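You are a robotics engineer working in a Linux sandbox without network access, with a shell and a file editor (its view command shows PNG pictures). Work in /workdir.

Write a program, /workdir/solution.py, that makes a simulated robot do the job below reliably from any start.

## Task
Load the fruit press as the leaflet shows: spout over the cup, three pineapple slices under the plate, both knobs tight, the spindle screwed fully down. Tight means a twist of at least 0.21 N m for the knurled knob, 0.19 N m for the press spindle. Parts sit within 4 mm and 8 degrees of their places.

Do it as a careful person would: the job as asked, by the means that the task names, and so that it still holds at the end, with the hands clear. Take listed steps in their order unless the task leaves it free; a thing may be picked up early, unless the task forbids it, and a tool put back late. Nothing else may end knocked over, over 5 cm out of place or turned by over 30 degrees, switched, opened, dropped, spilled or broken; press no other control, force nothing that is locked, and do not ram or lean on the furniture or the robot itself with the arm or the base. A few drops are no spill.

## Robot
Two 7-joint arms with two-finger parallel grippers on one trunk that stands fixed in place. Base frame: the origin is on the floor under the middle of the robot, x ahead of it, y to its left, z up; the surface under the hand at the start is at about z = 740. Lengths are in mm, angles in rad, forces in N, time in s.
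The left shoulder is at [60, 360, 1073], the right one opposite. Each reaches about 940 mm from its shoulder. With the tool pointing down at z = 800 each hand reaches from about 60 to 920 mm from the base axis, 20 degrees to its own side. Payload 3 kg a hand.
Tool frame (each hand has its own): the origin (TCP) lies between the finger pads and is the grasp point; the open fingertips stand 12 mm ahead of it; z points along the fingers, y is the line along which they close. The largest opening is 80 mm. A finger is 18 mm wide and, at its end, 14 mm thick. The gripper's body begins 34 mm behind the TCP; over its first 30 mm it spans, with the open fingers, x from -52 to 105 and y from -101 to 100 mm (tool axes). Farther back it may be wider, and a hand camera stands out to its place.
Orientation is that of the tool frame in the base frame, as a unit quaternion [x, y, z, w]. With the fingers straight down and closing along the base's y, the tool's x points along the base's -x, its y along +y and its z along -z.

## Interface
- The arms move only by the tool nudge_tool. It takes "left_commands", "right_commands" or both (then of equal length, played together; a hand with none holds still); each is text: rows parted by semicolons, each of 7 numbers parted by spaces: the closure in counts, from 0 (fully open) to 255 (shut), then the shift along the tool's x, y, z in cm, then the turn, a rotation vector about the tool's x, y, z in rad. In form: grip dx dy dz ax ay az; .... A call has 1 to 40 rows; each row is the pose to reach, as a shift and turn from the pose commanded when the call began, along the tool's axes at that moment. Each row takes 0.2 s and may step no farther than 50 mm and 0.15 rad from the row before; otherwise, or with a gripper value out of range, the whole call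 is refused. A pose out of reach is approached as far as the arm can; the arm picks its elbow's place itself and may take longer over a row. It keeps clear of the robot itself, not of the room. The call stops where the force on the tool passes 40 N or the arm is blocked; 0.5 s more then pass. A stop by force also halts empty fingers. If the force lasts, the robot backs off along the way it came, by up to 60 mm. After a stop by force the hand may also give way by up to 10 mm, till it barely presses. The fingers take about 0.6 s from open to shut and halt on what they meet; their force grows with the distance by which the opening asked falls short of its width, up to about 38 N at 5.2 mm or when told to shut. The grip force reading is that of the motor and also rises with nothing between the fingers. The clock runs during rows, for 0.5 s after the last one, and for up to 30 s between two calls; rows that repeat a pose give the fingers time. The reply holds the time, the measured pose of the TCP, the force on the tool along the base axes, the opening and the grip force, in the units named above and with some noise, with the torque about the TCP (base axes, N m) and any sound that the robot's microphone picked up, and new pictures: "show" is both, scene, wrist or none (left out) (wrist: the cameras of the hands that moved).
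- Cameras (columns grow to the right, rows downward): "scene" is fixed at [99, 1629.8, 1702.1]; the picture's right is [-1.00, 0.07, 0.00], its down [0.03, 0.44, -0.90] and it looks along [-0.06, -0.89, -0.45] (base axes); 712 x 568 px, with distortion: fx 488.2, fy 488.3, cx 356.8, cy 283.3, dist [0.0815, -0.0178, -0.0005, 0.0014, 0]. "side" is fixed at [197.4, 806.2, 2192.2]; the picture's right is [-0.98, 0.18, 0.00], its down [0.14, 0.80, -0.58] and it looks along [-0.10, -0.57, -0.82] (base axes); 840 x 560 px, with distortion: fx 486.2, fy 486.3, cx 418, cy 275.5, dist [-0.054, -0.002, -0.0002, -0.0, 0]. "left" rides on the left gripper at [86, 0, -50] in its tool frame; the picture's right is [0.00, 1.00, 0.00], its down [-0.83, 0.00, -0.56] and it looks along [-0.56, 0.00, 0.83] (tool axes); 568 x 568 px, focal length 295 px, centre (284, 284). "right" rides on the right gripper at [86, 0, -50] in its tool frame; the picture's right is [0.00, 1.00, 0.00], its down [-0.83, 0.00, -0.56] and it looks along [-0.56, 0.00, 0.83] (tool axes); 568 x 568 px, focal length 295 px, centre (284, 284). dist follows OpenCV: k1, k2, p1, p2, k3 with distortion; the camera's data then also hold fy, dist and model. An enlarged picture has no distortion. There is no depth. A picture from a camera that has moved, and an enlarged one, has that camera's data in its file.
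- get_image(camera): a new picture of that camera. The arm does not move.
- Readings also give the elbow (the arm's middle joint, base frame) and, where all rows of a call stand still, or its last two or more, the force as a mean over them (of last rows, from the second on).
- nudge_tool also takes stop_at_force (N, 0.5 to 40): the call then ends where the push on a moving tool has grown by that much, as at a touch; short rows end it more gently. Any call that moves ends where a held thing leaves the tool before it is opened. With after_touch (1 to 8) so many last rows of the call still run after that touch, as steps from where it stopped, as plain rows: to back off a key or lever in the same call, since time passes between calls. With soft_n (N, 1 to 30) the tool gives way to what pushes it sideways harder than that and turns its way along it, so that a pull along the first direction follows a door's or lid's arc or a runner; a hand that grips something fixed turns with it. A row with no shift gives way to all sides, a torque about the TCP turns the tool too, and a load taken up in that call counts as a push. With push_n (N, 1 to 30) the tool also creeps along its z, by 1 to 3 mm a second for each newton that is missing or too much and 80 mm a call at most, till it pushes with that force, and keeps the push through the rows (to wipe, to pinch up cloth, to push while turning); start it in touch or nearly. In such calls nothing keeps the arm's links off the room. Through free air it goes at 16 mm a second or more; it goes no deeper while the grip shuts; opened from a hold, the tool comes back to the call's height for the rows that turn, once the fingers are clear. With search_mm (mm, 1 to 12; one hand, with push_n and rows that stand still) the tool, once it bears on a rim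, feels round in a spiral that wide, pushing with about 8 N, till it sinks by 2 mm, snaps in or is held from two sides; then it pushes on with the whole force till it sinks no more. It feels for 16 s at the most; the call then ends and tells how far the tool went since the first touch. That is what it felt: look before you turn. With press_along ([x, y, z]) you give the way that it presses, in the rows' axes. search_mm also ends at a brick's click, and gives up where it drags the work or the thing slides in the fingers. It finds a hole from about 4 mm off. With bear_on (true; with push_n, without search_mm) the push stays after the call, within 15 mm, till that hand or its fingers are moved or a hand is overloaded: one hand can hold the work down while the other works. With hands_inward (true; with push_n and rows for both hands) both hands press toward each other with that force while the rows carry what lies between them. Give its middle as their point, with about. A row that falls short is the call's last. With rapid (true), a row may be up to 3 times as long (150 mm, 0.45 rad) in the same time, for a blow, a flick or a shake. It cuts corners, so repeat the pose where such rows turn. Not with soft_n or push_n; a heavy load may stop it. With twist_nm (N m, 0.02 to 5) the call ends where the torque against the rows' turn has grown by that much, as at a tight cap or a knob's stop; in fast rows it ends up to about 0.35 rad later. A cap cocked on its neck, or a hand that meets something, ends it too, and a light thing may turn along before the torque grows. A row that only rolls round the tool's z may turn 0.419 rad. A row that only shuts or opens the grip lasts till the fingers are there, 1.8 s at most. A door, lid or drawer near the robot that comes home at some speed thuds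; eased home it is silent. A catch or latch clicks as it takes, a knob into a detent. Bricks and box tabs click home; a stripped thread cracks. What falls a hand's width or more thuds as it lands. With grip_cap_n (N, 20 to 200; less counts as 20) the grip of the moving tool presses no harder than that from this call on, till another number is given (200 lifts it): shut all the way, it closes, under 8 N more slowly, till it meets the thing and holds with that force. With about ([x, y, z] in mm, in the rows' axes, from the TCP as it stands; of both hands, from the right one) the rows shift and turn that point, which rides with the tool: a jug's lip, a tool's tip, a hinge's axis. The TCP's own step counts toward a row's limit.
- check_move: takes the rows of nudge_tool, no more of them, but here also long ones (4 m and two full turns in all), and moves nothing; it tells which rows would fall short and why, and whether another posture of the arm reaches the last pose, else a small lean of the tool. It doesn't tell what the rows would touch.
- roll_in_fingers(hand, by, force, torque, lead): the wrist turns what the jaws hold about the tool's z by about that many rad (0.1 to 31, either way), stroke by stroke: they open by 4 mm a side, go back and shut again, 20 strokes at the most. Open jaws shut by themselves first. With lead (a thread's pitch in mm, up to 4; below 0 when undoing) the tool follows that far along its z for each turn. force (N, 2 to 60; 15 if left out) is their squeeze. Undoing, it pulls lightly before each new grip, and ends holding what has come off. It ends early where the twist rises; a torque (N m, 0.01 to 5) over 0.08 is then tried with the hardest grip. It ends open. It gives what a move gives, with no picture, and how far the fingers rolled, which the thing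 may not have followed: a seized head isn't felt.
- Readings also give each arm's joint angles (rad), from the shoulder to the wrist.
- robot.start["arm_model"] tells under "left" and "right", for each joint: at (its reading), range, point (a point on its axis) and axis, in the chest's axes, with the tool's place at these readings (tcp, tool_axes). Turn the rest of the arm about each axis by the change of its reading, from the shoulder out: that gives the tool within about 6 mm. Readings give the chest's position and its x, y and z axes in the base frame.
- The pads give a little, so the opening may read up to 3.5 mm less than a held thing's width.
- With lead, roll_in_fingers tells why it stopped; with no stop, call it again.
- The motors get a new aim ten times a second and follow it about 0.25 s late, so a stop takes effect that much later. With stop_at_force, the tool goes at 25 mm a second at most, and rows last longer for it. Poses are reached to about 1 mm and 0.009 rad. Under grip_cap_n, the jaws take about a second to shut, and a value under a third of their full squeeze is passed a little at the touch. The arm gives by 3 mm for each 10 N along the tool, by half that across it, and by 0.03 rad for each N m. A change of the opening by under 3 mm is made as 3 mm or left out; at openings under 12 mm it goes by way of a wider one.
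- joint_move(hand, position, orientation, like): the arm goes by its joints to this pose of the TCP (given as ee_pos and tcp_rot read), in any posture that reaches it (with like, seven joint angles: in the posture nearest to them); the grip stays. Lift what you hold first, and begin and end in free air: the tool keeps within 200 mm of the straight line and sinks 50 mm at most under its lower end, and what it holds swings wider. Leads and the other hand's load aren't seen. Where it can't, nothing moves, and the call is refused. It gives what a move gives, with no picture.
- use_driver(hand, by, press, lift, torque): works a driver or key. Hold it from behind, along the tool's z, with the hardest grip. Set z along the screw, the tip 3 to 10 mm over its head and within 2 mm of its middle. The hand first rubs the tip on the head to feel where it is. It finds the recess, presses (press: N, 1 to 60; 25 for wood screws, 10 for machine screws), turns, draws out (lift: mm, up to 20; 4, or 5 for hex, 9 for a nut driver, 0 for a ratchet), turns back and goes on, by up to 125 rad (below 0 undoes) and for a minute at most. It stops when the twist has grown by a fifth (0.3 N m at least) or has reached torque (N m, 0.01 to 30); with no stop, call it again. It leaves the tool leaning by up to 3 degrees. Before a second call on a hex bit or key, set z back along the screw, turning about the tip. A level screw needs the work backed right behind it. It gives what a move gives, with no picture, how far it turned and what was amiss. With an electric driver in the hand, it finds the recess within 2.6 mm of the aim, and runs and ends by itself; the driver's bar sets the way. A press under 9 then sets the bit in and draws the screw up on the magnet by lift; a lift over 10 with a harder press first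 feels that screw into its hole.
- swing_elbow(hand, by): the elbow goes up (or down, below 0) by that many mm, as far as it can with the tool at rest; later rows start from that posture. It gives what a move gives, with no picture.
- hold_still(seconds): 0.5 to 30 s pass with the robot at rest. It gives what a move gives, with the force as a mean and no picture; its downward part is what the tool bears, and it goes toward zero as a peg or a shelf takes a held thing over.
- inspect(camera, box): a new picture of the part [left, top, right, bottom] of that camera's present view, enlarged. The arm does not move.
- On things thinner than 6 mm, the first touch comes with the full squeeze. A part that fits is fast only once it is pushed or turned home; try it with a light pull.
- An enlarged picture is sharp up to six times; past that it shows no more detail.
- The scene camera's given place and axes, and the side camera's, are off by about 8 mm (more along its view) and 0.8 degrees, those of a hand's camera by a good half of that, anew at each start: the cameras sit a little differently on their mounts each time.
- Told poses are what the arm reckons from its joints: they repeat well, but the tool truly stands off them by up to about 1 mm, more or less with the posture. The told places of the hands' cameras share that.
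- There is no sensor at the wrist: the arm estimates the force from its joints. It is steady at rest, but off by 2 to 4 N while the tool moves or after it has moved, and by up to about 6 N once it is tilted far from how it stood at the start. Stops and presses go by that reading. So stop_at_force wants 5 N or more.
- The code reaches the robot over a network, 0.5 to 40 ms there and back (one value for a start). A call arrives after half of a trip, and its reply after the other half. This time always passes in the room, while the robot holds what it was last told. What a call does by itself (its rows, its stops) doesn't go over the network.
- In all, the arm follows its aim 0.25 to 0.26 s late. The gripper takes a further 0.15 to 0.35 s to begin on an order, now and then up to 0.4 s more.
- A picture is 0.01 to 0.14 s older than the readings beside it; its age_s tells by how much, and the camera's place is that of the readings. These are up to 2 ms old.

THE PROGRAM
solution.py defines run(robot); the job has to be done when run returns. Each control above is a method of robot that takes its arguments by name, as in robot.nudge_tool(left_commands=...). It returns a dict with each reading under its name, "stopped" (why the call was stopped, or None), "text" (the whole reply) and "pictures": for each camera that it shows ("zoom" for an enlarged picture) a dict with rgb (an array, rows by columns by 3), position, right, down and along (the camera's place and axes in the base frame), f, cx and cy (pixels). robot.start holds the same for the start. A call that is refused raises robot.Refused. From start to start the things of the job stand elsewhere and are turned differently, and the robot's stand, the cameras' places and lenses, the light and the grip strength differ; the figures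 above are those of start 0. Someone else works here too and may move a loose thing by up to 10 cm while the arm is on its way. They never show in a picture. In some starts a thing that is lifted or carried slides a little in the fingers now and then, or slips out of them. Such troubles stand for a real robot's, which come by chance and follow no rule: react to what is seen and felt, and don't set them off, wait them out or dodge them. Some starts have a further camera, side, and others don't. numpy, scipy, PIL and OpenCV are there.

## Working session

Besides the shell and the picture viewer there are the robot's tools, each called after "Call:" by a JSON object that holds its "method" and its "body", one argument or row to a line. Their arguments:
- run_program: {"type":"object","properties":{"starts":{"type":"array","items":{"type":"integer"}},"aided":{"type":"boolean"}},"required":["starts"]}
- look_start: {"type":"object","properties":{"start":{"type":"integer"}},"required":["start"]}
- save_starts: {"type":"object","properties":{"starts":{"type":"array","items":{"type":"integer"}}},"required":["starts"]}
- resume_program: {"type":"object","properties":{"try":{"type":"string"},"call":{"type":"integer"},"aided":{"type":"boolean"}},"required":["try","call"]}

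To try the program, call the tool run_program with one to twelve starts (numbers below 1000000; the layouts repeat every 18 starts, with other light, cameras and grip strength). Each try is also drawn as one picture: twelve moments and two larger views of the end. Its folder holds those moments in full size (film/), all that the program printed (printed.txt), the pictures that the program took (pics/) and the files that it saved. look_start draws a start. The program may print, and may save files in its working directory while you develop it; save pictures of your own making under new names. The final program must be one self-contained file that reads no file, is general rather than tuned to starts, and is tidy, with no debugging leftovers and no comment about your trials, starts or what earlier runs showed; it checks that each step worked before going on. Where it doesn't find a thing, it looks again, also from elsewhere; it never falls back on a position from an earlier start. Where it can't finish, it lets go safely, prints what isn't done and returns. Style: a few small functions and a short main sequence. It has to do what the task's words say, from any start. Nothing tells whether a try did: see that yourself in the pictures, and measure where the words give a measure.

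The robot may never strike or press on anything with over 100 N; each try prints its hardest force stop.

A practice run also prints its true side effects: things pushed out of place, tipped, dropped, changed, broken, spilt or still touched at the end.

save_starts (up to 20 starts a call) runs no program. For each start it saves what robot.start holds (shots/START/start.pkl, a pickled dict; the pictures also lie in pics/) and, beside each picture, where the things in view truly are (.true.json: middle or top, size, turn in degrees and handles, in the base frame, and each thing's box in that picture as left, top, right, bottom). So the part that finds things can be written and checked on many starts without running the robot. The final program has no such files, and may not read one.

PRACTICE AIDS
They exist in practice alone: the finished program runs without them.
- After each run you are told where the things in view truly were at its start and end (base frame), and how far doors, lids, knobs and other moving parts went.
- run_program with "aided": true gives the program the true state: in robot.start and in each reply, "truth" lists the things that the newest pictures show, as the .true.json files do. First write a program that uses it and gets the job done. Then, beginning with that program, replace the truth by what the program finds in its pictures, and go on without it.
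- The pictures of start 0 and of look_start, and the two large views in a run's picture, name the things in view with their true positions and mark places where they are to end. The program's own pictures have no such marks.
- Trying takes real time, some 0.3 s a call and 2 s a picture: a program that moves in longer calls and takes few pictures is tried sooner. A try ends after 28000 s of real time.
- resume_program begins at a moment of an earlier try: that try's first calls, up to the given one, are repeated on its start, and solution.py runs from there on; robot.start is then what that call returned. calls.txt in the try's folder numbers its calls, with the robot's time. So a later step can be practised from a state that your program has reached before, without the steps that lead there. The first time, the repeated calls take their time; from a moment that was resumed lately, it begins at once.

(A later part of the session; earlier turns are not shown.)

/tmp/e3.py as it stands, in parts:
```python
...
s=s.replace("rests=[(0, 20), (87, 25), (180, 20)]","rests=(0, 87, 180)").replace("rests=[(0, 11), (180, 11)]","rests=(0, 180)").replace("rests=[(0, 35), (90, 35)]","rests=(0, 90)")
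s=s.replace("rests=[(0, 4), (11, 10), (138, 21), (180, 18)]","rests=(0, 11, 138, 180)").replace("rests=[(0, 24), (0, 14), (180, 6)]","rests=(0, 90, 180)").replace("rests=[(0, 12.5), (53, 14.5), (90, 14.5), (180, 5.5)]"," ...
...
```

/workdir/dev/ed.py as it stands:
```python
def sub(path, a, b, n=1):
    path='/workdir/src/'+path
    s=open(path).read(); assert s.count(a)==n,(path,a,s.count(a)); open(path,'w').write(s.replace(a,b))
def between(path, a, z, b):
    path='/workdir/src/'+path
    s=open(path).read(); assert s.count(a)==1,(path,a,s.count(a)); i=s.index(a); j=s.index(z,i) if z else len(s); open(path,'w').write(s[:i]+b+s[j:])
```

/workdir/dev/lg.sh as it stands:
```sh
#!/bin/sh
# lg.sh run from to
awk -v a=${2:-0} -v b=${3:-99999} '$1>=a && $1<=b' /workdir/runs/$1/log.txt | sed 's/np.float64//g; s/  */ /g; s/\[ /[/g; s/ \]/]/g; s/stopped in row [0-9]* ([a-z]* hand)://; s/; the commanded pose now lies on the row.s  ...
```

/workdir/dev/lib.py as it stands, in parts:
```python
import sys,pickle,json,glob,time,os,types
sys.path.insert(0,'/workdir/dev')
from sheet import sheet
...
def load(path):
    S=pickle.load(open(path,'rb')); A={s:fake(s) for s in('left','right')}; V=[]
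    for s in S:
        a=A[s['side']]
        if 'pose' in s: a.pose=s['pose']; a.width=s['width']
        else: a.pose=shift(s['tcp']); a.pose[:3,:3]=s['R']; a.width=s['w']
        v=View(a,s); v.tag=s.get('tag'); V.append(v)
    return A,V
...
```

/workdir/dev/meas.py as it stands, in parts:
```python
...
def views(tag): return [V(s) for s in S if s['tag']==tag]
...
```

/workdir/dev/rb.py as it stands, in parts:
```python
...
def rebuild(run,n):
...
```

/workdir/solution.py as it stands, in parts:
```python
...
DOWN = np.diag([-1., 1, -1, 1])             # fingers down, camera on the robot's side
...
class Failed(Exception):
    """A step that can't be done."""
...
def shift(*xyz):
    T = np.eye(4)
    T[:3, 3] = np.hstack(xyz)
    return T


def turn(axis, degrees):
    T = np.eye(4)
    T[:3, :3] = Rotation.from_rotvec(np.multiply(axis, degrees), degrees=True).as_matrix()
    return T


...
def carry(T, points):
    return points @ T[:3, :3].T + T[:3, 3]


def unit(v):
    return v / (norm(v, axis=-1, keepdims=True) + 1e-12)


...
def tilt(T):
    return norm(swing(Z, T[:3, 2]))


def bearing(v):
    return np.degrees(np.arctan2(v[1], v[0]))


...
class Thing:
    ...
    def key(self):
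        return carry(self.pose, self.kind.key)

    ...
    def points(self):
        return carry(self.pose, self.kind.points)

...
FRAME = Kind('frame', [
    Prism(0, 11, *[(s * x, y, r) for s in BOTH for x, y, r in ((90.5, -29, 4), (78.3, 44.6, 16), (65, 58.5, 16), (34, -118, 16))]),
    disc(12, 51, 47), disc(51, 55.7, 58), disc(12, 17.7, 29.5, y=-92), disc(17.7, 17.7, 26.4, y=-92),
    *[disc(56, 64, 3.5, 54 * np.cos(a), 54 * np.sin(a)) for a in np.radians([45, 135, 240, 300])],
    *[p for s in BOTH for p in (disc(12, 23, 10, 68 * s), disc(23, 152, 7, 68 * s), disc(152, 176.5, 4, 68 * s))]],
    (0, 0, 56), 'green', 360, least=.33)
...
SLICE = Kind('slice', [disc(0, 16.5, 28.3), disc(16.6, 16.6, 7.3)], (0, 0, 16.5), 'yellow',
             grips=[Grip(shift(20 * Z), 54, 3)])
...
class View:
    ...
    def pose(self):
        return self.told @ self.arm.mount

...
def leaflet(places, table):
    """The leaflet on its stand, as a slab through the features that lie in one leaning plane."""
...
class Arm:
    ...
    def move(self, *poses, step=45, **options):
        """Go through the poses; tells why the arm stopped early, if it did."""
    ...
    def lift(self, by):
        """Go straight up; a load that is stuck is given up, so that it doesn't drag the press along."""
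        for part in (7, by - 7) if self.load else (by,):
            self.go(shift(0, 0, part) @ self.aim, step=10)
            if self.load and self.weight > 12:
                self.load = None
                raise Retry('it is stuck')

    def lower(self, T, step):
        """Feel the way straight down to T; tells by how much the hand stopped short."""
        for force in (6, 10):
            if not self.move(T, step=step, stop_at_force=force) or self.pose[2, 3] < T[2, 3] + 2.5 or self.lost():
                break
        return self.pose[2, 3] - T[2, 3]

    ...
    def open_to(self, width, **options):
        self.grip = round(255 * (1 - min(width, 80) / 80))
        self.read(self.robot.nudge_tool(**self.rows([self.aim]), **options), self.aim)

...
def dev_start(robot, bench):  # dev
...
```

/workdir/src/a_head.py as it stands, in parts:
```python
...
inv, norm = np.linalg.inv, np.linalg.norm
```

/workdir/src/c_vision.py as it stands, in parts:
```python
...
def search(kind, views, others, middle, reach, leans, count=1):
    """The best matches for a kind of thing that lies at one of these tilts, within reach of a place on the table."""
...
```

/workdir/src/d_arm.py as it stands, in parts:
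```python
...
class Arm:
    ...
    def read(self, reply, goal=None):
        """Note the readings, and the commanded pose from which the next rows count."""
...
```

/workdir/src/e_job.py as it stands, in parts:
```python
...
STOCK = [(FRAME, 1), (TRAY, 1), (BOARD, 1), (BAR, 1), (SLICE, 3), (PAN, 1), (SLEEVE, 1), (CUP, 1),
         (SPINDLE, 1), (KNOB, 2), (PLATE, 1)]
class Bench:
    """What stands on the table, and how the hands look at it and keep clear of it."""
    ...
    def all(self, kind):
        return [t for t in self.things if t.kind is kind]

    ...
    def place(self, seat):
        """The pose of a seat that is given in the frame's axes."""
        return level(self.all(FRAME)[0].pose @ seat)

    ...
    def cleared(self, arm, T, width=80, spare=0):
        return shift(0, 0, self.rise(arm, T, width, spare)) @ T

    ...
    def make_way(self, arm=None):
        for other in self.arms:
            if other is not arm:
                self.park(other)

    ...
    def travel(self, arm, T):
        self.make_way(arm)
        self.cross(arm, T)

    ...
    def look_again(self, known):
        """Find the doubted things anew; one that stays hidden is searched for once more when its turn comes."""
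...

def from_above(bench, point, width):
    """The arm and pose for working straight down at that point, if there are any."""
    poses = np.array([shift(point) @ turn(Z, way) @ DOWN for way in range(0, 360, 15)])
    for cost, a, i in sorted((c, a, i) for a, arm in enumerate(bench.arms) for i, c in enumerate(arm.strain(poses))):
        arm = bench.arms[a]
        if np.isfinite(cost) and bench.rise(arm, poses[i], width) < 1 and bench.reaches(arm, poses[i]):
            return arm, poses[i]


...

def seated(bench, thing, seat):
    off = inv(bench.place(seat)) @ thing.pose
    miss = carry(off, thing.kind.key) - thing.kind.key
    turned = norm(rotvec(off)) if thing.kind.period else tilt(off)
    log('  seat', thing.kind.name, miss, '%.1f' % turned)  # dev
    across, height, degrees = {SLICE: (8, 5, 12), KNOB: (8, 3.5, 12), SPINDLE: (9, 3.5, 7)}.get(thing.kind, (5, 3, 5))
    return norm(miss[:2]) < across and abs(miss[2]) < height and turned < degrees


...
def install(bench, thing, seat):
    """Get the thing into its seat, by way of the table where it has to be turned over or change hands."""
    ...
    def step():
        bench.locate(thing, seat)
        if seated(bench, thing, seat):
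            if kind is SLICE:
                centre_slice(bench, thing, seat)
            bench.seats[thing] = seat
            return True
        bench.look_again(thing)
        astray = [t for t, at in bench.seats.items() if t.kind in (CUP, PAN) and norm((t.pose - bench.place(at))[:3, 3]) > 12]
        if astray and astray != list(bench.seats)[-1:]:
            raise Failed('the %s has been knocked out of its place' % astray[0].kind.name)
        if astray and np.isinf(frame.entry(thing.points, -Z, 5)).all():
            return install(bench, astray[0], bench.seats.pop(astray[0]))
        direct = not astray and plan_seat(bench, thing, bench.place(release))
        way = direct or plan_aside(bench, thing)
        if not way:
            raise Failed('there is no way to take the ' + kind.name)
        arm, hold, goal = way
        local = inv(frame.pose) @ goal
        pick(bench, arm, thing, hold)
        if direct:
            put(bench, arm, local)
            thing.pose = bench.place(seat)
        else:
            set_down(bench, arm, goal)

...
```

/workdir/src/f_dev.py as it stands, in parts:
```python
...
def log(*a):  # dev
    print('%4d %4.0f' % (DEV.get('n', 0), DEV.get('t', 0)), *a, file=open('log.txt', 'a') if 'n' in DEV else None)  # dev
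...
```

```bash
cd /workdir && n=$(grep "INSTALL cross" runs/026_start104/log.txt | head -1 | awk '{print $1}'); W=185 dev/lg.sh 026_start104 $n 700 | head -90
```

```text
 337 487 track frame 0.64 [703.5 -96.7 795.7] t0.1 [err [0.1 0.1 -1.] t0] moved [-0.1 -0.2 -0.6] scores [0.64]
 337 487 track plate 0.89 [703.9 -96.5 858.7] t0.0 [err [-1.1 -0.5 -0.3] t0] moved [0.3 0.1 0.] scores [0.8, 0.89]
 337 487 seat plate [-0.3 0.2 0.] 0.0
 337 487 INSTALL crossbar
 338 493 unwind right [0.693, -0.918, -0.799, 2.592, -0.627, 1.344, 0.297]
 339 496 unwound [-0.295, -0.63, 0.033, 2.644, 0.021, 1.122, -0.281]
 345 503 track crossbar 0.83 [655.2 -390.1 774.] t0.7 [err [-0.5 -0.1 -0.2] t0] moved [-0. 0.2 3.6] scores [0.83]
 345 503 seat crossbar [261. -10.7 -131.7] 6.6
 347 503 plan right cost 0.6 room 8 w 28 pick [655.6 -354.1 775.7 0. 0. 0. 89.3] put [703.7 -96.8 907.4 0. -0. 0. 82.7] 2
 351 508 sight crossbar 0.82 [655.7 -390.2 774.1] t0.0 [err [0.1 -0.2 -0.] t0] moved [0.5 -0.1 0.1]
 355 515 grip 28.0
 359 519 stop right  the held thing left the tool; the commanded pose is now the measured one [655.7 -354.7 948.5] of [671.9 -92.9 947.9] w 3.9
 359 519 RETRY crossbar  the held thing left the tool; the commanded pose is now the measured one
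 372 536 track crossbar 0.05 [655.4 -390.5 948.] t1.5 [err [-35.4 -0.5 182.6] t175] moved [0.1 0. 1.] scores [0.05]
 372 536 guess crossbar 0.82 [684. -318.3 761.2] t175.1 [err [-1.4 -0.1 1.4] t175]
 378 546 track crossbar 0.84 [695.6 -389.6 754.1] t175.1 [err [-0.9 -0.5 0.3] t175] moved [11.6 -71.3 -7.1] scores [0.84]
 378 546 seat crossbar [255.4 29.4 -151.6] 179.2
 384 553 track spindle 0.44 [594.3 -290.1 775.6] t70.6 [err [-0.7 -2. -1.7] t70] moved [1.1 0.6 1.5] scores [0.44]
 390 559 track knob 0.82 [628.6 -522.2 745.8] t179.8 [err [-0.4 -0.2 0.3] t180] moved [0. -0.1 2.9] scores [0.81, 0.82]
 396 567 track knob 0.79 [717. -274.4 762.8] t1.7 [err [-1. -0.5 0.3] t0] moved [0.6 -0.5 3.9] scores [0.76, 0.79]
 402 576 track frame 0.66 [703.9 -97. 795.6] t0.1 [err [0.4 -0.1 -1.2] t0] moved [0.4 -0.3 -0.1] scores [0.66]
 402 576 track cup 0.94 [612.6 -84.8 771.5] t0.0 [err [-0.4 -0.8 -0.3] t0] moved [-0.1 -0. -0.3] scores [0.83, 0.94]
 408 581 track frame 0.64 [704. -97.3 795.2] t0.1 [err [0.6 -0.5 -1.5] t0] moved [0. -0.3 -0.4] scores [0.64]
 408 581 track pan 0.81 [703.5 -97.3 806.2] t0.0 [err [0.5 -0.5 -0.8] t0] moved [0.3 -0. 0.] scores [0.71, 0.81]
 408 581 no plan
 408 581 no plan
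 408 581 no plan
 408 581 no plan
 408 581 no plan
 408 581 no plan
 410 581 plan right cost 11.8 room 8 w 37.43645099960577 pick [696. -389.7 771.8 -19.3 5.2 0. 75.] put [413.4 -161.8 794.5 48.8 18.9 0. 80.5] 3
 414 595 sight crossbar 0.82 [695.8 -390. 753.2] t175.1 [err [-0.8 -0.9 -0.7] t175] moved [0.2 -0.4 -1.]
 418 603 grip 34.2
 423 610 hold same -0.02 best 0.06 moved [0. -1.4 2.4 0.1 1.3 0.] bias [-2.5 0.9 -1.4] w 27.7 crossbar 0.84 [411.6 -144.8 916.5] t105.2 [err [-8.4 -18.3 16.3] t133]
 436 644 track crossbar 0.02 [405.4 -128.6 860.4] t88.8 [err [-52.6 -14.4 75.6] t0] moved [-5.2 16.3 70.7] scores [0.02]
 436 644 guess crossbar 0.88 [447.9 -154.7 754.1] t0.2 [err [0.9 0.6 0.1] t0]
 444 668 track crossbar 0.89 [447.9 -154.8 753.7] t0.1 [err [1. 0.4 -0.4] t0] moved [-0. -0.2 -0.4] scores [0.89]
 444 668 doubt spindle 0.44 [594.3 -290.1 775.6] t70.6 [err [-47.7 -28. 2.3] t65]
 444 668 seat crossbar [53.7 -246.9 -151.5] 19.1
 453 685 track spindle 0.02 [592.9 -290.1 775.6] t70.4 [err [-48.9 -28.1 2.2] t65] moved [-1.3 -0. 0.1] scores [0.02]
 453 685 guess spindle 0.56 [631.3 -256.6 776.9] t63.9 [err [-0.2 -1.3 -0.1] t65]
 461 703 track spindle 0.54 [631.1 -256.6 778.1] t63.2 [err [-0.4 -1.6 0.7] t65] moved [-0.3 0. 1.2] scores [0.54]
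 461 703 doubt knob 0.79 [717. -274.4 762.8] t0.0 [err [-67. 33.6 0.3] t0]
 468 712 track knob 0.09 [717.6 -274.1 763.] t0.7 [err [-66.4 33.9 0.5] t0] moved [0.6 0.3 0.2] scores [0.09]
 468 712 guess knob 0.53 [790.2 -306.4 753.5] t47.1 [err [8.7 2.2 -7.9] t0]
 474 722 track knob 0.50 [783.5 -308.2 752.8] t2.1 [err [-0.4 -0.1 -9.7] t0] moved [-6.7 -1.8 -0.7] scores [0.47, 0.5]
 474 722 guess knob 0.41 [715.7 -206.7 762.] t52.6 [err [-68.7 98.6 0.9] t0]
 474 722 guess knob 0.78 [783.7 -308.1 761.] t2.1 [err [-0.3 0.1 -1.5] t0]
 480 740 track knob 0.75 [783.4 -308.4 762.] t1.2 [err [-0.6 -0.4 -0.5] t0] moved [-0.3 -0.3 1.] scores [0.75, 0.52]
 482 740 plan right cost 0.4 room 8 w 28 pick [464. -122.6 753.7 0. -0. 0. 63.6] put [704.2 -97.3 905.2 0. 0. 0. 82.7] 2
 486 748 sight crossbar 0.84 [446.7 -155.1 752.9] t0.0 [err [-0.2 0.2 -1.2] t0] moved [-1.2 -0.2 -0.7]
 490 756 grip 28.0
 497 763 hold same 0.71 best 0.69 moved [0.2 0. -0.1 0.1 0.1 -0.] bias [1. -1.4 0.2] w 28.0 crossbar 0.89 [731.4 -137.1 945.9] t0.2 [err [-0.1 0.6 -1.1] t0]
 497 763 track frame 0.71 [703.3 -97. 795.6] t0.2 [err [-0.1 -0.2 -1.1] t0] moved [-0.7 0.3 0.4] scores [0.71]
 500 770 put short -0.6 off [0.1 0.2]
 509 780 track frame 0.63 [703.4 -97.2 796.6] t0.2 [err [-0.1 -0.4 -0.1] t0] moved [0.1 -0.3 1.1] scores [0.63]
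 509 780 track crossbar 0.82 [698.9 -133.4 906.6] t0.0 [err [-0.4 -0.7 0.5] t0] moved [0.1 -0.5 -0.] scores [0.72, 0.82]
 509 780 seat crossbar [0. 0.3 -0.] 0.1
 515 788 track knob 0.76 [783.4 -308.8 761.3] t1.4 [err [-0.6 -0.7 -1.2] t0] moved [-0. -0.4 -0.7] scores [0.76, 0.52]
 515 788 INSTALL knob
 521 795 track knob 0.76 [784.2 -308.4 761.2] t1.5 [err [0.2 -0.3 -1.3] t0] moved [0.7 0.5 -0.1] scores [0.76, 0.55]
 521 795 seat knob [266. 108. -165.2] 0.0
 523 795 plan right cost 1.7 room 8 w 29 pick [784.2 -308.4 761.7 2.8 -9.6 0. 16.4] put [712.4 -30.3 926.9 7.9 -6.1 0. 52.4] 3
 527 801 sight knob 0.78 [782.8 -309.1 763.3] t0.0 [err [-1.2 -1.1 0.8] t0] moved [-1.4 -0.8 2.1]
 531 813 grip 29.7
 538 820 hold same 0.62 best 0.60 moved [-0.8 0. 0.5 -0.2 -2.9 0.] bias [-0.4 1.1 1.8] w 29.7 knob 0.76 [685.7 -11.3 961.4] t0.2 [err [-1.2 -1.3 0.9] t0]
 538 820 track frame 0.60 [703.5 -95.8 795.3] t0.3 [err [0.1 1.2 -1.4] t0] moved [0.1 1.4 -1.4] scores [0.6]
 541 826 stop right  FORCE [712.6 -28.3 931.9] of [712.9 -28. 924.1] w 29.7
 542 827 stop right  FORCE [713.5 -27. 931.1] of [712.9 -28. 924.1] w 29.7
 543 832 search time: 831.6
 543 832 put short 0.3 off [1.3 0.3]
 552 841 track frame 0.60 [703.3 -96.6 796.4] t0.1 [err [-0.1 0.1 -0.3] t0] moved [-0.2 -0.8 1.1] scores [0.6]
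 552 841 track knob 0.15 [713.1 -32.4 925.9] t0.0 [err [-85.9 -4.4 167.4] t150] moved [0.8 -3.5 0.2] scores [0.06, 0.15]
 552 841 guess knob 0.52 [760.6 -102.4 811.] t84.7 [err [-41.9 -74. 55.6] t150]
 558 851 track knob 0.33 [757.8 -110.2 810.2] t90.4 [err [-37.9 -83.2 55.3] t150] moved [-2.8 -7.8 -0.7] scores [0.27, 0.33]
 558 851 guess knob 0.50 [728.7 -100.2 869.4] t91.5 [err [-66.9 -73. 114.5] t150]
 564 859 track knob 0.30 [720.7 -103.5 925.9] t96.2 [err [-81.7 -75.4 171.3] t150] moved [-7.9 -3.3 56.5] scores [0.16, 0.3]
 564 859 guess knob 0.58 [760.2 -104.1 816.6] t79.7 [err [-42.2 -75.6 61.] t150]
 564 859 guess knob 0.50 [659.5 40.4 752.2] t58.6 [err [-139.5 65.4 -4.6] t150]
 570 880 track knob 0.18 [660.1 40.2 752.1] t58.7 [err [-138.9 65.2 -4.7] t150] moved [0.6 -0.2 -0.1] scores [0.18]
 576 886 guess knob 0.58 [702.5 -98.6 915.9] t176.3 [err [-96.7 -70.5 164.4] t150]
 582 896 track knob 0.38 [704.1 -102.1 915.6] t177.5 [err [-95.1 -74. 164.1] t150] moved [1.6 -3.5 -0.3] scores [0.38]
 582 896 guess knob 0.55 [760.2 -98.7 807.1] t85.6 [err [-42.3 -70.5 51.8] t150]
 582 896 guess knob 0.62 [701.9 -97. 913.7] t163.7 [err [-97.3 -69.9 162.] t150]
 582 896 guess knob 0.52 [746.1 37.2 755.9] t63.6 [err [-53. 62. -0.7] t150]
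 589 922 track knob 0.12 [744.7 36.6 757.2] t63.1 [err [-54.4 61.5 0.6] t150] moved [-1.4 -0.6 1.3] scores [0.12]
 641 1002 guess knob 0.40 [800.1 -325.3 762.5] t49.0 [err [168.5 197. 11.2] t180]
 641 1002 guess knob 0.34 [626.9 -509.2 762.5] t179.0 [err [-2.2 12.8 17.] t180]
 641 1002 guess knob 0.42 [794.6 -71.4 756.9] t59.6 [err [-7.4 -43.1 0.1] t150]
 641 1002 guess knob 0.43 [798.5 -179.1 765.9] t118.7 [err [2.6 -151. 12.6] t150]
```

```bash
cd /workdir && awk '$1>=246 && $1<=256' runs/026_start106/trace.txt | cut -c1-200; ls runs/026_start106/film | head -20; grep -n "^25[0-9]" runs/026_start106/calls.txt | cut -c1-260; cd dev && python3 rv.py 026_start106 247 249 259 261 2>&1 | tail -3
```

```text
246 right [732.7 -30.7 927.1   6.9  -7.4   0.   42.4] [0.567, 0.693, -0.152, 1.484, 0.204, 0.812, -0.412] 53.5 [0.3, 1.4, -1.1] miss 1.0
248 right [774.8 -77.2 927.3   6.9  -7.4   0.   42.5] [0.473, 0.764, -0.145, 1.354, 0.216, 0.874, -0.492] 53.5 [0.0, -0.7, 0.2] miss 0.8
250 right [754.5 -55.4 927.2   7.5  -8.3   0.   42.5] [0.511, 0.716, -0.14, 1.445, 0.213, 0.81, -0.461] 53.5 [1.1, -0.2, 0.3] miss 1.0
251 right [754.7 -55.8 915.2   7.5  -8.3   0.   42.5] [0.508, 0.733, -0.136, 1.449, 0.216, 0.791, -0.464] 53.5 [0.1, 0.2, 1.0] miss 0.8
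252 right [754.2 -55.9 884.1   7.5  -8.3   0.   42.5] [0.503, 0.778, -0.124, 1.454, 0.222, 0.74, -0.471] 53.5 [0.7, -0.6, 1.4] miss 0.4
253 right [754.2 -55.9 884.2   7.5  -8.3   0.   42.5] [0.503, 0.778, -0.124, 1.454, 0.222, 0.74, -0.471] 60.5 [0.8, -0.7, 2.0] miss 0.3
254 right [754.1 -56.3 928.7   7.5  -8.3   0.   42.5] [0.504, 0.71, -0.131, 1.449, 0.204, 0.81, -0.457] 60.5 [1.4, 0.5, 0.1] miss 0.4
256 right [754.1 -56.3 928.7   7.5  -8.3   0.   42.5] [0.503, 0.71, -0.131, 1.449, 0.204, 0.81, -0.457] 80.0 [1.4, 0.5, 0.0] miss 0.3
00_0s.png
01_31s.png
02_61s.png
03_106s.png
04_139s.png
05_179s.png
06_226s.png
07_283s.png
08_356s.png
09_422s.png
10_549s.png
11_682s.png
250:250 384.9 s nudge_tool
251:251 386.2 s nudge_tool
252:252 390.1 s nudge_tool
253:253 391.6 s nudge_tool
254:254 393.3 s nudge_tool
255:255 393.4 s check_move
256:256 394.5 s nudge_tool
257:257 399.6 s nudge_tool
258:258 399.6 s get_image
259:259 399.7 s check_move
```

View /workdir/pics/o.png

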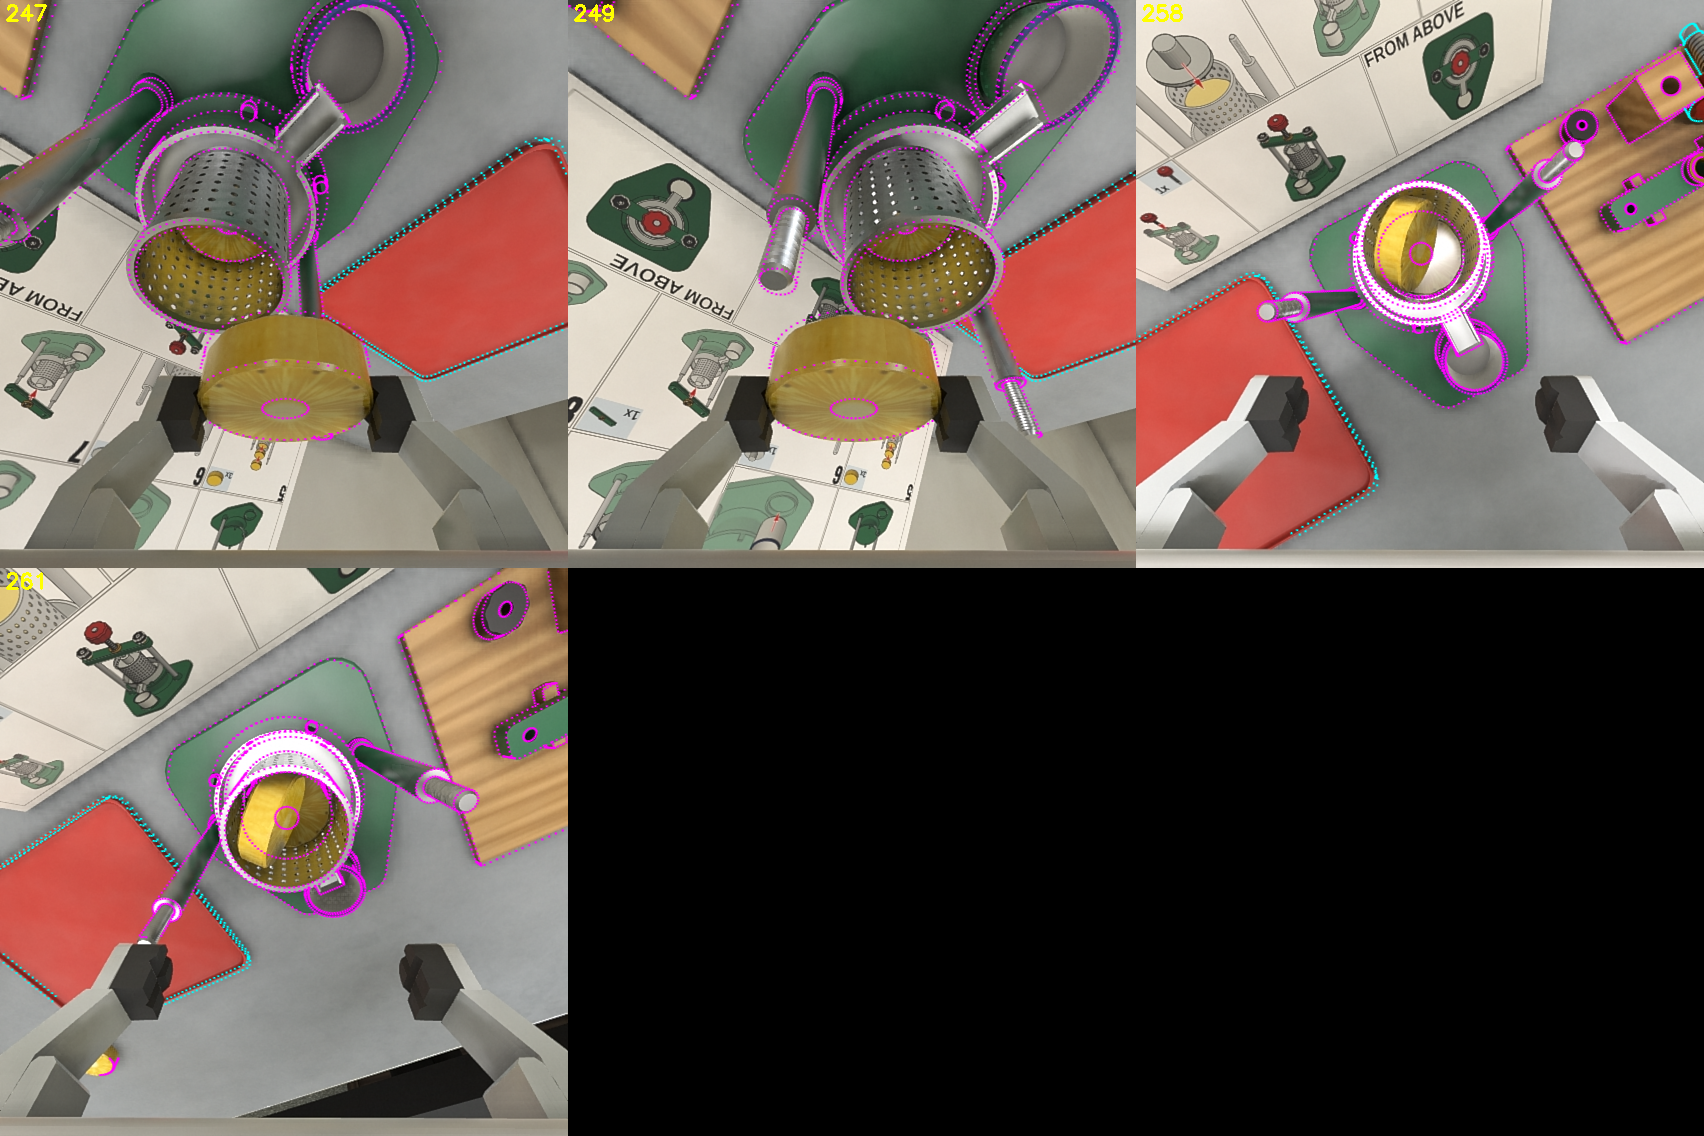

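```bash
cd /workdir && cat > dev/st1.py <<'E'
import glob,re,sys,numpy as np
np.set_printoptions(precision=1,suppress=True,linewidth=200)
def vec(s): return np.array(s.split(),float)
rows=[]
for f in sorted(glob.glob('/workdir/runs/0[2-9]*/log.txt'))+sorted(glob.glob('/workdir/runs/019*/log.txt')):
    L=open(f).read().split('\n'); run=f.split('/')[3]; cur={}
    for i,l in enumerate(L):
        if ' plan ' in l and 'pick' in l: cur=dict(put=vec(re.search(r'put \[(.*?)\]',l)[1]),pick=vec(re.search(r'pick \[(.*?)\]',l)[1]),side=l.split()[3])
        m=re.search(r'\[err \[(.*?)\] t(\d+)\]',l)
        if ' hold ' in l and m: cur.update(kind=re.search(r'w [\d.]+ (\w+)',l)[1],herr=vec(m[1]),bias=vec(re.search(r'bias \[(.*?)\]',l)[1]),stops=0,search=0); cur.pop('gerr',0)
        if (' guide ' in l or 'track frame' in l) and m and 'herr' in cur and 'gerr' not in cur: cur['gerr']=vec(m[1])
        if ' stop ' in l and 'herr' in cur: cur['stops']+=1
        if ' search ' in l and 'herr' in cur: cur['search']=1
        if 'put short' in l and 'gerr' in cur:
            cur['short']=float(l.split()[4]); cur['run']=run; cur['n']=int(l.split()[0])
            nxt=[x for x in L[i+1:i+14] if ' seat '+cur['kind'] in x]
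            cur['seat']=vec(re.search(r'\[(.*?)\]',nxt[0])[1]) if nxt else np.full(3,99.)
            h=np.radians(cur['put'][6]); R=np.array([[-np.cos(h),-np.sin(h)],[-np.sin(h),np.cos(h)]])
            cur['rel']=R@(cur['gerr']-cur['herr'])[:2]; cur['h']=R@cur['herr'][:2]; cur['g']=R@cur['gerr'][:2]
            rows.append(dict(cur))
if __name__=='__main__':
  for k in 'cup pan sleeve slice plate crossbar knob spindle'.split():
    R=[r for r in rows if r['kind']==k]; rel=np.array([r['rel'] for r in R])
    print(k,len(R),'rel mean',rel.mean(0),'sd',rel.std(0),'hold',np.mean([r['h'] for r in R],0),np.std([r['h'] for r in R],0),'guide',np.mean([r['g'] for r in R],0),np.std([r['g'] for r in R],0),'stops',sum(r['stops']>0 for r in R),'search',sum(r['search'] for r in R))
  for r in rows:
    if r['search'] or (r['kind']=='knob' and np.linalg.norm(r['rel'])>1.9): print(r['run'],r['n'],r['kind'],'rel',r['rel'],'h',r['h'],'g',r['g'],'bias',r['bias'],'stops',r['stops'],'search',r['search'],'short',r['short'],'seat',r['seat'])
  S=[r for r in rows if r['kind']=='slice']
  print('slice landing offsets',np.percentile([np.linalg.norm(r['seat'][:2]) for r in S],[25,50,75,90,97]),'rel',np.percentile([np.linalg.norm(r['rel']) for r in S],[25,50,75,90,97]))
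  print([ (r['run'],r['rel']) for r in S if r['run']=='026_start106'])
E
python3 dev/st1.py; grep -A14 "^543 " runs/026_start104/texts.txt | cut -c1-420 | head -20
```

```text
cup 64 rel mean [-0.4  0.1] sd [0.9 0.5] hold [-0.   0.1] [1.  0.6] guide [-0.4  0.2] [0.7 0.6] stops 5 search 2
pan 54 rel mean [0.1 0. ] sd [0.4 0.4] hold [-0.4 -0. ] [0.6 0.5] guide [-0.3 -0. ] [0.6 0.6] stops 10 search 1
sleeve 52 rel mean [-0.6  0.1] sd [1.2 0.6] hold [0.3 0. ] [1.1 0.7] guide [-0.3  0.1] [0.6 0.6] stops 7 search 2
slice 155 rel mean [-0.2 -0. ] sd [0.6 0.5] hold [0.3 0.1] [0.8 0.5] guide [0.1 0. ] [0.6 0.6] stops 1 search 0
plate 49 rel mean [ 0.1 -0. ] sd [0.5 0.5] hold [-0.1  0.1] [0.6 0.5] guide [0.  0.1] [0.6 0.6] stops 1 search 0
crossbar 45 rel mean [ 0.2 -0.1] sd [0.5 0.4] hold [-0.2  0.1] [0.5 0.5] guide [ 0. -0.] [0.5 0.5] stops 4 search 0
knob 96 rel mean [-0.2 -0.1] sd [1.5 0.6] hold [0.2 0.1] [1.4 0.4] guide [ 0.1 -0. ] [1.2 0.6] stops 82 search 20
spindle 35 rel mean [ 0.5 -0. ] sd [1.4 0.8] hold [-0.4  0.1] [1.2 0.9] guide [0.  0.1] [0.7 0.6] stops 33 search 2
020_start12 410 knob rel [-1.7  0.5] h [1.2 0.3] g [-0.5  0.8] bias [ 0.7 -1.1 -8. ] stops 2 search 1 short -0.2 seat [-0.4 -1.   0. ]
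020_start24 502 spindle rel [-2.2  0.8] h [2.7 0.1] g [0.4 0.9] bias [ 0.3  0.7 -0.4] stops 2 search 1 short -2.0 seat [ 0.  -0.9 -0. ]
022_start48 423 knob rel [-0.3  0.3] h [ 0.1 -0.5] g [-0.3 -0.2] bias [-0.1  0.1 -2.4] stops 2 search 1 short 0.4 seat [-0.3 -0.1 -0. ]
022_start48 514 knob rel [ 4.7 -0.8] h [ 0.2 -0.4] g [ 4.9 -1.2] bias [ 0.2 -0.2 -1. ] stops 2 search 1 short 13.5 seat [99. 99. 99.]
022_start48 524 knob rel [-7.6 -0.8] h [10.2  1. ] g [2.7 0.1] bias [ 0.2 -0.1 -1. ] stops 2 search 1 short 10.6 seat [99. 99. 99.]
022_start48 534 knob rel [-4.6 -0.8] h [7.3 0.1] g [ 2.8 -0.7] bias [ 0.2 -0.2 -1. ] stops 2 search 1 short 8.4 seat [-177.9  204.6 -174.6]
022_start48 574 knob rel [ 1.8 -1.6] h [1.1 0.3] g [ 2.9 -1.4] bias [-0.6  0.4 -1.5] stops 2 search 1 short 4.7 seat [99. 99. 99.]
022_start48 584 knob rel [ 2.7 -1.6] h [0.6 0.6] g [ 3.2 -1.1] bias [-0.6  0.4 -1.5] stops 2 search 1 short 3.9 seat [99. 99. 99.]
022_start48 594 knob rel [ 2.8 -1. ] h [0.7 0.1] g [ 3.5 -0.9] bias [-0.6  0.4 -1.5] stops 2 search 1 short 3.3 seat [-171.8  204.7 -176.1]
022_start48 633 knob rel [ 3.  -1.3] h [0.1 0.2] g [ 3.2 -1. ] bias [-0.3  0.  -1.6] stops 2 search 1 short 6.9 seat [99. 99. 99.]
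022_start48 643 knob rel [ 3.  -1.3] h [0.1 0.2] g [ 3.2 -1. ] bias [-0.3  0.  -1.6] stops 2 search 1 short 2.1 seat [99. 99. 99.]
022_start48 790 knob rel [0.9 0.8] h [ 0.5 -0.6] g [1.4 0.2] bias [-0.5  0.2 -1.5] stops 2 search 1 short 10.9 seat [99. 99. 99.]
022_start48 800 knob rel [ 1.6 -0. ] h [-0.1  0.2] g [1.4 0.2] bias [-0.5  0.3 -1.5] stops 2 search 1 short 10.5 seat [99. 99. 99.]
022_start48 810 knob rel [ 3.5 -1. ] h [-0.3  0. ] g [ 3.2 -1. ] bias [-0.5  0.2 -1.5] stops 2 search 1 short 1.8 seat [ -49.1  -91.5 -174.4]
023_start48 395 knob rel [-1.3 -0.4] h [1.1 0.7] g [-0.2  0.3] bias [ 0.1  0.4 -8.3] stops 2 search 1 short 0.8 seat [-0.1 -0.4 -0. ]
023_start53 506 knob rel [-2.4  0.3] h [ 1.8 -0.6] g [-0.7 -0.3] bias [-0.3 -0.7 -1.3] stops 2 search 1 short 0.4 seat [-0.1  0.1 -0. ]
023_start55 524 knob rel [-0.6 -0.2] h [ 0.2 -0.2] g [-0.4 -0.5] bias [-0.9  1.1 -1.5] stops 2 search 1 short 2.1 seat [-1.   0.7  0. ]
023_start56 89 cup rel [0.  0.6] h [-0.8  0. ] g [-0.8  0.6] bias [-0.1 -0.1 -0.1] stops 2 search 1 short 14.4 seat [99. 99. 99.]
023_start56 100 cup rel [-0.9  0.8] h [ 0.  -0.1] g [-0.9  0.7] bias [-0.1 -0.3 -0.2] stops 2 search 1 short 4.5 seat [-0.   1.6  0. ]
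025_start60 329 pan rel [-0.4  0.6] h [ 0.3 -1. ] g [-0.1 -0.4] bias [ 0.1 -0.9 -0.7] stops 1 search 1 short 2.2 seat [ 0.3 -0.1  0. ]
025_start62 1139 knob rel [-0.7 -0.2] h [-0.4  0.8] g [-1.1  0.6] bias [ 3.2 -2.  -0. ] stops 1 search 1 short -1.3 seat [-0.2 -0.1  0. ]
025_start63 420 sleeve rel [ 1.1 -2. ] h [-1.6  1.8] g [-0.6 -0.2] bias [-1.4  0.4 -1.1] stops 2 search 1 short -1.2 seat [ 1.  -0.7 -0. ]
026_start102 412 knob rel [-0.6  0.6] h [ 0.8 -0.2] g [0.2 0.4] bias [-0.2  0.1 -4.6] stops 2 search 1 short 0.5 seat [-0.4 -0.   0. ]
026_start104 543 knob rel [-2.8  0.5] h [1.8 0.2] g [-1.   0.7] bias [-0.4  1.1  1.8] stops 2 search 1 short 0.3 seat [99. 99. 99.]
026_start105 805 spindle rel [-1.5 -1.6] h [1.6 1.2] g [ 0.1 -0.4] bias [-0.4  1.5 -1.3] stops 2 search 1 short 0.6 seat [-1. -1. -0.]
019_start11 167 sleeve rel [-5.8 -0.1] h [ 4.7 -0.4] g [-1.1 -0.5] bias [-3.5  1.3  0.2] stops 1 search 1 short 0.6 seat [-0.  -2.1  0. ]
019_start6 382 knob rel [-2.1  0.1] h [ 0.5 -0.1] g [-1.6 -0. ] bias [ 0.6 -1.1  1.2] stops 2 search 1 short 1.4 seat [ 0.   0.6 -0. ]
slice landing offsets [1.  2.  3.3 4.3 4.7] rel [0.4 0.6 0.9 1.3 1.6]
[('026_start106', array([ 0.5, -0.5])), ('026_start106', array([ 0.3, -1.1]))]
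543 time: 831.6
left_ee_pos: [399.4, 449.7, 1079.8]
left_tcp_rot: [-0.001, 1.0, 0.0, -0.002]
left_contact_force: [-0.2, 1.9, 0.6]
left_mean force: [-0.28, 1.08, 0.44]
left_torque: [-0.19, -0.28, 0.13]
left_width: 80.1
left_finger_force: 0.0
left_joint angles: [-0.607, -0.66, 0.318, 2.637, 0.209, 1.15, -0.44]
left_elbow: [-33.0, 264.1, 1371.0]
right_ee_pos: [714.2, -27.7, 925.4]
right_tcp_rot: [-0.442, 0.893, 0.036, 0.082]
right_contact_force: [-0.6, 0.1, 3.0]
right_mean force: [-2.03, -1.46, 8.62]
right_torque: [0.33, -0.13, 0.33]
```

```bash
cd /workdir && show(){ echo "== $1 $2"; awk -v n="$2" '$1==n && $2=="time:"{p=1;next} p&&/^[0-9]+ /{exit} p' runs/$1/texts.txt | grep -v "^\(left\|right\)_\(ee_pos\|tcp_rot\|torque\|finger\|joint\|elbow\|width\)\|^chest" | cut -c1-330; }; show 026_start104 543; show 026_start102 412; show 023_start53 506; show 020_start12 410; show 019_start6 382; show 023_start55 524; show 023_start56 89;  cd dev; python3 - <<'E'
from st1 import *
R=[r for r in rows if r['kind']=='knob' and r['run']!='022_start48']
for k in 'rel','h','g': a=np.array([r[k] for r in R]); print(k,a.mean(0).round(2).tolist(),a.std(0).round(2).tolist())
a=np.array([[r['h'][0],r['g'][0],r['bias'][0],r['bias'][1],r['bias'][2],r['search']] for r in R]); print(np.corrcoef(a.T).round(2).tolist())
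print(sorted((round(r['rel'][0],1),r['search']) for r in R if abs(r['rel'][0])>.9))
E
```

```text
== 026_start104 543
left_contact_force: [-0.2, 1.9, 0.6]
left_mean force: [-0.28, 1.08, 0.44]
right_contact_force: [-0.6, 0.1, 3.0]
right_mean force: [-2.03, -1.46, 8.62]
right joints allow a turn about the tool's z of: [2.793, -3.665]
the right tool went since the first touch: [0.3, -0.4, -5.6]
stopped in row 3 (right hand): it sank and bears again, or is held from two sides; the commanded pose is now the measured one
== 026_start102 412
left_contact_force: [-1.3, 0.5, -0.2]
left_mean force: [-0.53, 1.64, 1.04]
right_contact_force: [1.0, 0.4, -1.0]
right_mean force: [-0.82, -1.06, 6.01]
right joints allow a turn about the tool's z of: [2.793, -3.491]
the right tool went since the first touch: [0.0, 0.0, 0.0]
stopped in row 3 (right hand): it sank and bears again, or is held from two sides; the commanded pose is now the measured one
== 023_start53 506
left_contact_force: [0.9, 0.0, 0.2]
left_mean force: [0.85, -0.1, 0.13]
right_contact_force: [1.0, 1.3, 0.9]
right_mean force: [-1.57, 1.14, 7.76]
right joints allow a turn about the tool's z of: [2.967, -3.316]
the right tool went since the first touch: [-2.1, -1.8, -4.6]
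stopped in row 3 (right hand): it sank and bears again, or is held from two sides; the commanded pose is now the measured one
== 020_start12 410
left_contact_force: [-1.1, -1.4, -1.0]
left_mean force: [-1.63, -1.49, -1.06]
right_contact_force: [-2.0, 0.7, 1.5]
right_mean force: [-1.97, -0.7, 9.68]
right joints allow a turn about the tool's z of: [2.967, -3.316]
the right tool went since the first touch: [-1.0, -3.0, -5.7]
stopped in row 3 (right hand): it sank and bears again, or is held from two sides; the commanded pose is now the measured one
== 019_start6 382
left_contact_force: [0.1, -0.9, 0.4]
left_mean force: [-0.46, -0.62, 0.2]
right_contact_force: [-0.8, 0.7, 2.7]
right_mean force: [-1.23, -0.12, 8.96]
right joints allow a turn about the tool's z of: [2.793, -3.84]
the right tool went since the first touch: [-2.6, -1.9, -4.6]
stopped in row 3 (right hand): it sank and bears again, or is held from two sides; the commanded pose is now the measured one
== 023_start55 524
left_contact_force: [-0.7, 1.1, -0.4]
left_mean force: [-0.56, 0.61, -0.61]
right_contact_force: [2.7, -0.2, -0.8]
right_mean force: [1.34, -0.41, 6.39]
right joints allow a turn about the tool's z of: [3.491, -3.316]
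the right tool went since the first touch: [-1.0, -2.5, -4.4]
stopped in row 3 (right hand): it sank and bears again, or is held from two sides; the commanded pose is now the measured one
== 023_start56 89
rel [-0.35, -0.04] [0.75, 0.48]
h [0.03, 0.08] [0.66, 0.39]
g [-0.32, 0.04] [0.53, 0.59]
[[1.0, 0.21, -0.2, 0.1, 0.01, 0.41], [0.21, 1.0, 0.03, 0.01, 0.07, -0.22], [-0.2, 0.03, 1.0, -0.76, 0.11, 0.17], [0.1, 0.01, -0.76, 1.0, -0.07, -0.07], [0.01, 0.07, 0.11, -0.07, 1.0, -0.27], [0.41, -0.22, 0.17, -0.07, -0.27, 1.0]]
[(np.float64(-2.8), 1), (np.float64(-2.4), 1), (np.float64(-2.1), 1), (np.float64(-1.7), 1), (np.float64(-1.3), 0), (np.float64(-1.3), 0), (np.float64(-1.3), 1), (np.float64(-1.2), 0), (np.float64(-1.2), 0), (np.float64(-1.2), 0), (np.float64(-1.1), 0), (np.float64(-1.1), 0), (np.float64(-1.1), 0), (np.float64(-1.0), 0), (np.float64(-1.0), 0), (np.float64(-0.9), 0), (np.float64(-0.9), 0), (np.float64(1.3), 0), (np.float64(1.5), 0), (np.float64(1.6), 0)]
```

```bash
cd /workdir
cat > dev/rs_head.py <<'E'

def resumed(robot, run, n):
    import glob
    f = open('/workdir/runs/%s/views.pkl' % run, 'rb'); V = []
    with contextlib.suppress(EOFError):
        while True: V.append(pickle.load(f))
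    st = int(run.split('start')[1]); now = robot.hold_still(seconds=.5)
    class R:
        start = {**pickle.load(open('/workdir/shots/%d/start.pkl' % (st % 18), 'rb')), **now}
        def __getattr__(s, k): return getattr(robot, k)
    bench = Bench(R()); dev_start(bench.robot, bench)
    v = [v for v in V if v['n'] <= n][-1]
    pts, bench.spots = pickle.load(open('/workdir/runs/%s/cal.pkl' % run, 'rb'))
    K = {k.name: k for k, _ in STOCK}
    bench.things = leaflet(pts, 740) + [Thing(K[k], T) for k, T in v['things'] if k in K]; bench.table = v['table']
    for t in bench.things: t.score = .6
    for a in bench.arms:
        a.mount = [w for w in V if w['things'] and w['side'] == a.side][0]['mount']
        a.posture = pickle.load(open('/workdir/shots/%d/start.pkl' % (st % 18), 'rb'))[a.side + '_joint angles']
        a.grip = 0 if a.width > 79 else 255
    return bench
E
cat > dev/rs.sh <<'E'
#!/bin/sh
# rs.sh FILE : solution.py = dev build + resume harness + FILE (defines run)
cd /workdir; cat src/[a-f]_*.py dev/rs_head.py dev/$1 > solution.py; python3 -c "import solution" && echo built
E
chmod +x dev/rs.sh
python3 - <<'E'
import sys; sys.path.insert(0,'/workdir/dev')
from ed import *
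sub('e_job.py','''def from_above(bench, point, width):
    """The arm and pose for working straight down at that point, if there are any."""
    poses = np.array([shift(point) @ turn(Z, way) @ DOWN for way in range(0, 360, 15)])
''','''def from_above(bench, point, width, headings=range(0, 360, 15)):
    """The arm and pose for working straight down at that point, if there are any."""
    poses = np.array([shift(point) @ turn(Z, heading) @ DOWN for heading in headings])
''')
sub('e_job.py','''def seated(bench, thing, seat):''','''def topple_slice(bench, thing, seat):
    """Lay a slice that stands on its edge in the sleeve flat, with the shut fingertips high on its upper face."""
    goal, facing, path = bench.place(seat), unit(thing.pose[:3, 2] * [1, 1, 0]), []
    off = carry(thing.pose, SLICE.middle) - goal[:3, 3]
    for share in np.linspace(1, 0, 8):
        T = turn(Z, bearing(facing)) @ turn(Y, share * tilt(thing.pose)) @ shift(-SLICE.middle)
        T = goal[:3, 3] + [*share * off[:2], -carry(T, SLICE.points)[:, 2].min()] + carry(T, SLICE.key - 21 * X)
        path.append(T + 9 * facing + 12 * Z)
    way = from_above(bench, path[-1], None, bearing(facing) + np.array([0, 180, -20, 20, 160, 200]))
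    if not way:
        raise Failed('no hand reaches into the sleeve')
    arm, T = way
    path = [shift(point - path[-1]) @ T for point in [path[0] + 4 * facing, *path]]
    bench.travel(arm, bench.cleared(arm, path[0], arm.width, 16))
    arm.open_to(0, grip_cap_n=20)
    arm.lower(path[0], 5)
    arm.move(*path[1:], step=1.5, stop_at_force=7)
    arm.lift(70)
    thing.pose = goal


def seated(bench, thing, seat):''')
sub('e_job.py','''        bench.look_again(thing)
        astray =''','''        foot = thing.points[thing.points[:, 2].argmin()] - bench.place(seat)[:3, 3]
        if kind is SLICE and norm(foot[:2]) < 34 and abs(foot[2]) < 7:
            return topple_slice(bench, thing, seat)
        bench.look_again(thing)
        astray =''')
E
cd dev && OMP_NUM_THREADS=1 python3 -c "
from rb import *
rebuild('026_start106',261); rebuild('026_start104',538)"
cat > x1.py <<'E'

def run(robot):
    bench = resumed(robot, '026_start106', 258)
    frame, = bench.all(FRAME)
    thing = max(bench.all(SLICE), key=lambda t: t.key[2])
    try:
        install(bench, thing, shift(0, 0, 81))
    except (Failed, Retry) as why: print('FAILED', why)
    bench.make_way()
E
./rs.sh x1.py
```

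```text
built
```

Call:
{"method": "resume_program", "body": {
  "try": "026_start106",
  "call": 257,
  "aided": true
}}

```text
start 106: the program ran to its end; ended at 458 s after 27 calls; force stops 0; side effects: none; picture: runs/027_start106/film.png
truly, at the start (base frame, mm): fruit press frame middle [723.0, -53.0, 829.0], turned -93.0 degrees; juice cup middle [766.0, 381.0, 760.0], turned 159.0 degrees; spouted juice pan middle [748.0, 157.0, 755.0], turned -90.0 degrees; perforated sleeve middle [745.0, 278.0, 779.0], turned 14.0 degrees; pineapple slice middle [465.0, 228.0, 748.0], turned 108.0 degrees; pineapple slice middle [548.0, 382.0, 748.0], turned 89.0 degrees; pineapple slice middle [638.0, 129.0, 752.0], turned 10.0 degrees; press plate middle [691.0, -445.0, 757.0], turned 174.0 degrees; press crossbar middle [700.0, -305.0, 770.0], turned -90.0 degrees; knurled knob middle [787.0, -243.0, 759.0], turned -177.0 degrees; knurled knob middle [566.0, -423.0, 749.0], turned -30.0 degrees; press spindle middle [780.0, -372.0, 767.0], turned -26.0 degrees; red press tray middle [710.0, 215.0, 745.0], turned -90.0 degrees; press parts board middle [700.0, -305.0, 765.0], turned -90.0 degrees
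truly, at the end (base frame, mm): fruit press frame middle [723.0, -53.0, 829.0], turned -93.0 degrees; juice cup middle [660.0, -50.0, 772.0], turned 166.0 degrees; spouted juice pan middle [739.0, -54.0, 807.0], turned -92.0 degrees; perforated sleeve middle [754.0, -55.0, 835.0], turned -5.0 degrees; pineapple slice middle [751.0, -57.0, 829.0], turned 74.0 degrees; pineapple slice middle [548.0, 382.0, 748.0], turned 89.0 degrees; pineapple slice middle [753.0, -56.0, 812.0], turned -28.0 degrees; press plate middle [691.0, -445.0, 757.0], turned 174.0 degrees; press crossbar middle [700.0, -305.0, 770.0], turned -90.0 degrees; knurled knob middle [787.0, -243.0, 759.0], turned -177.0 degrees; knurled knob middle [566.0, -423.0, 749.0], turned -30.0 degrees; press spindle middle [780.0, -372.0, 767.0], turned -26.0 degrees
```

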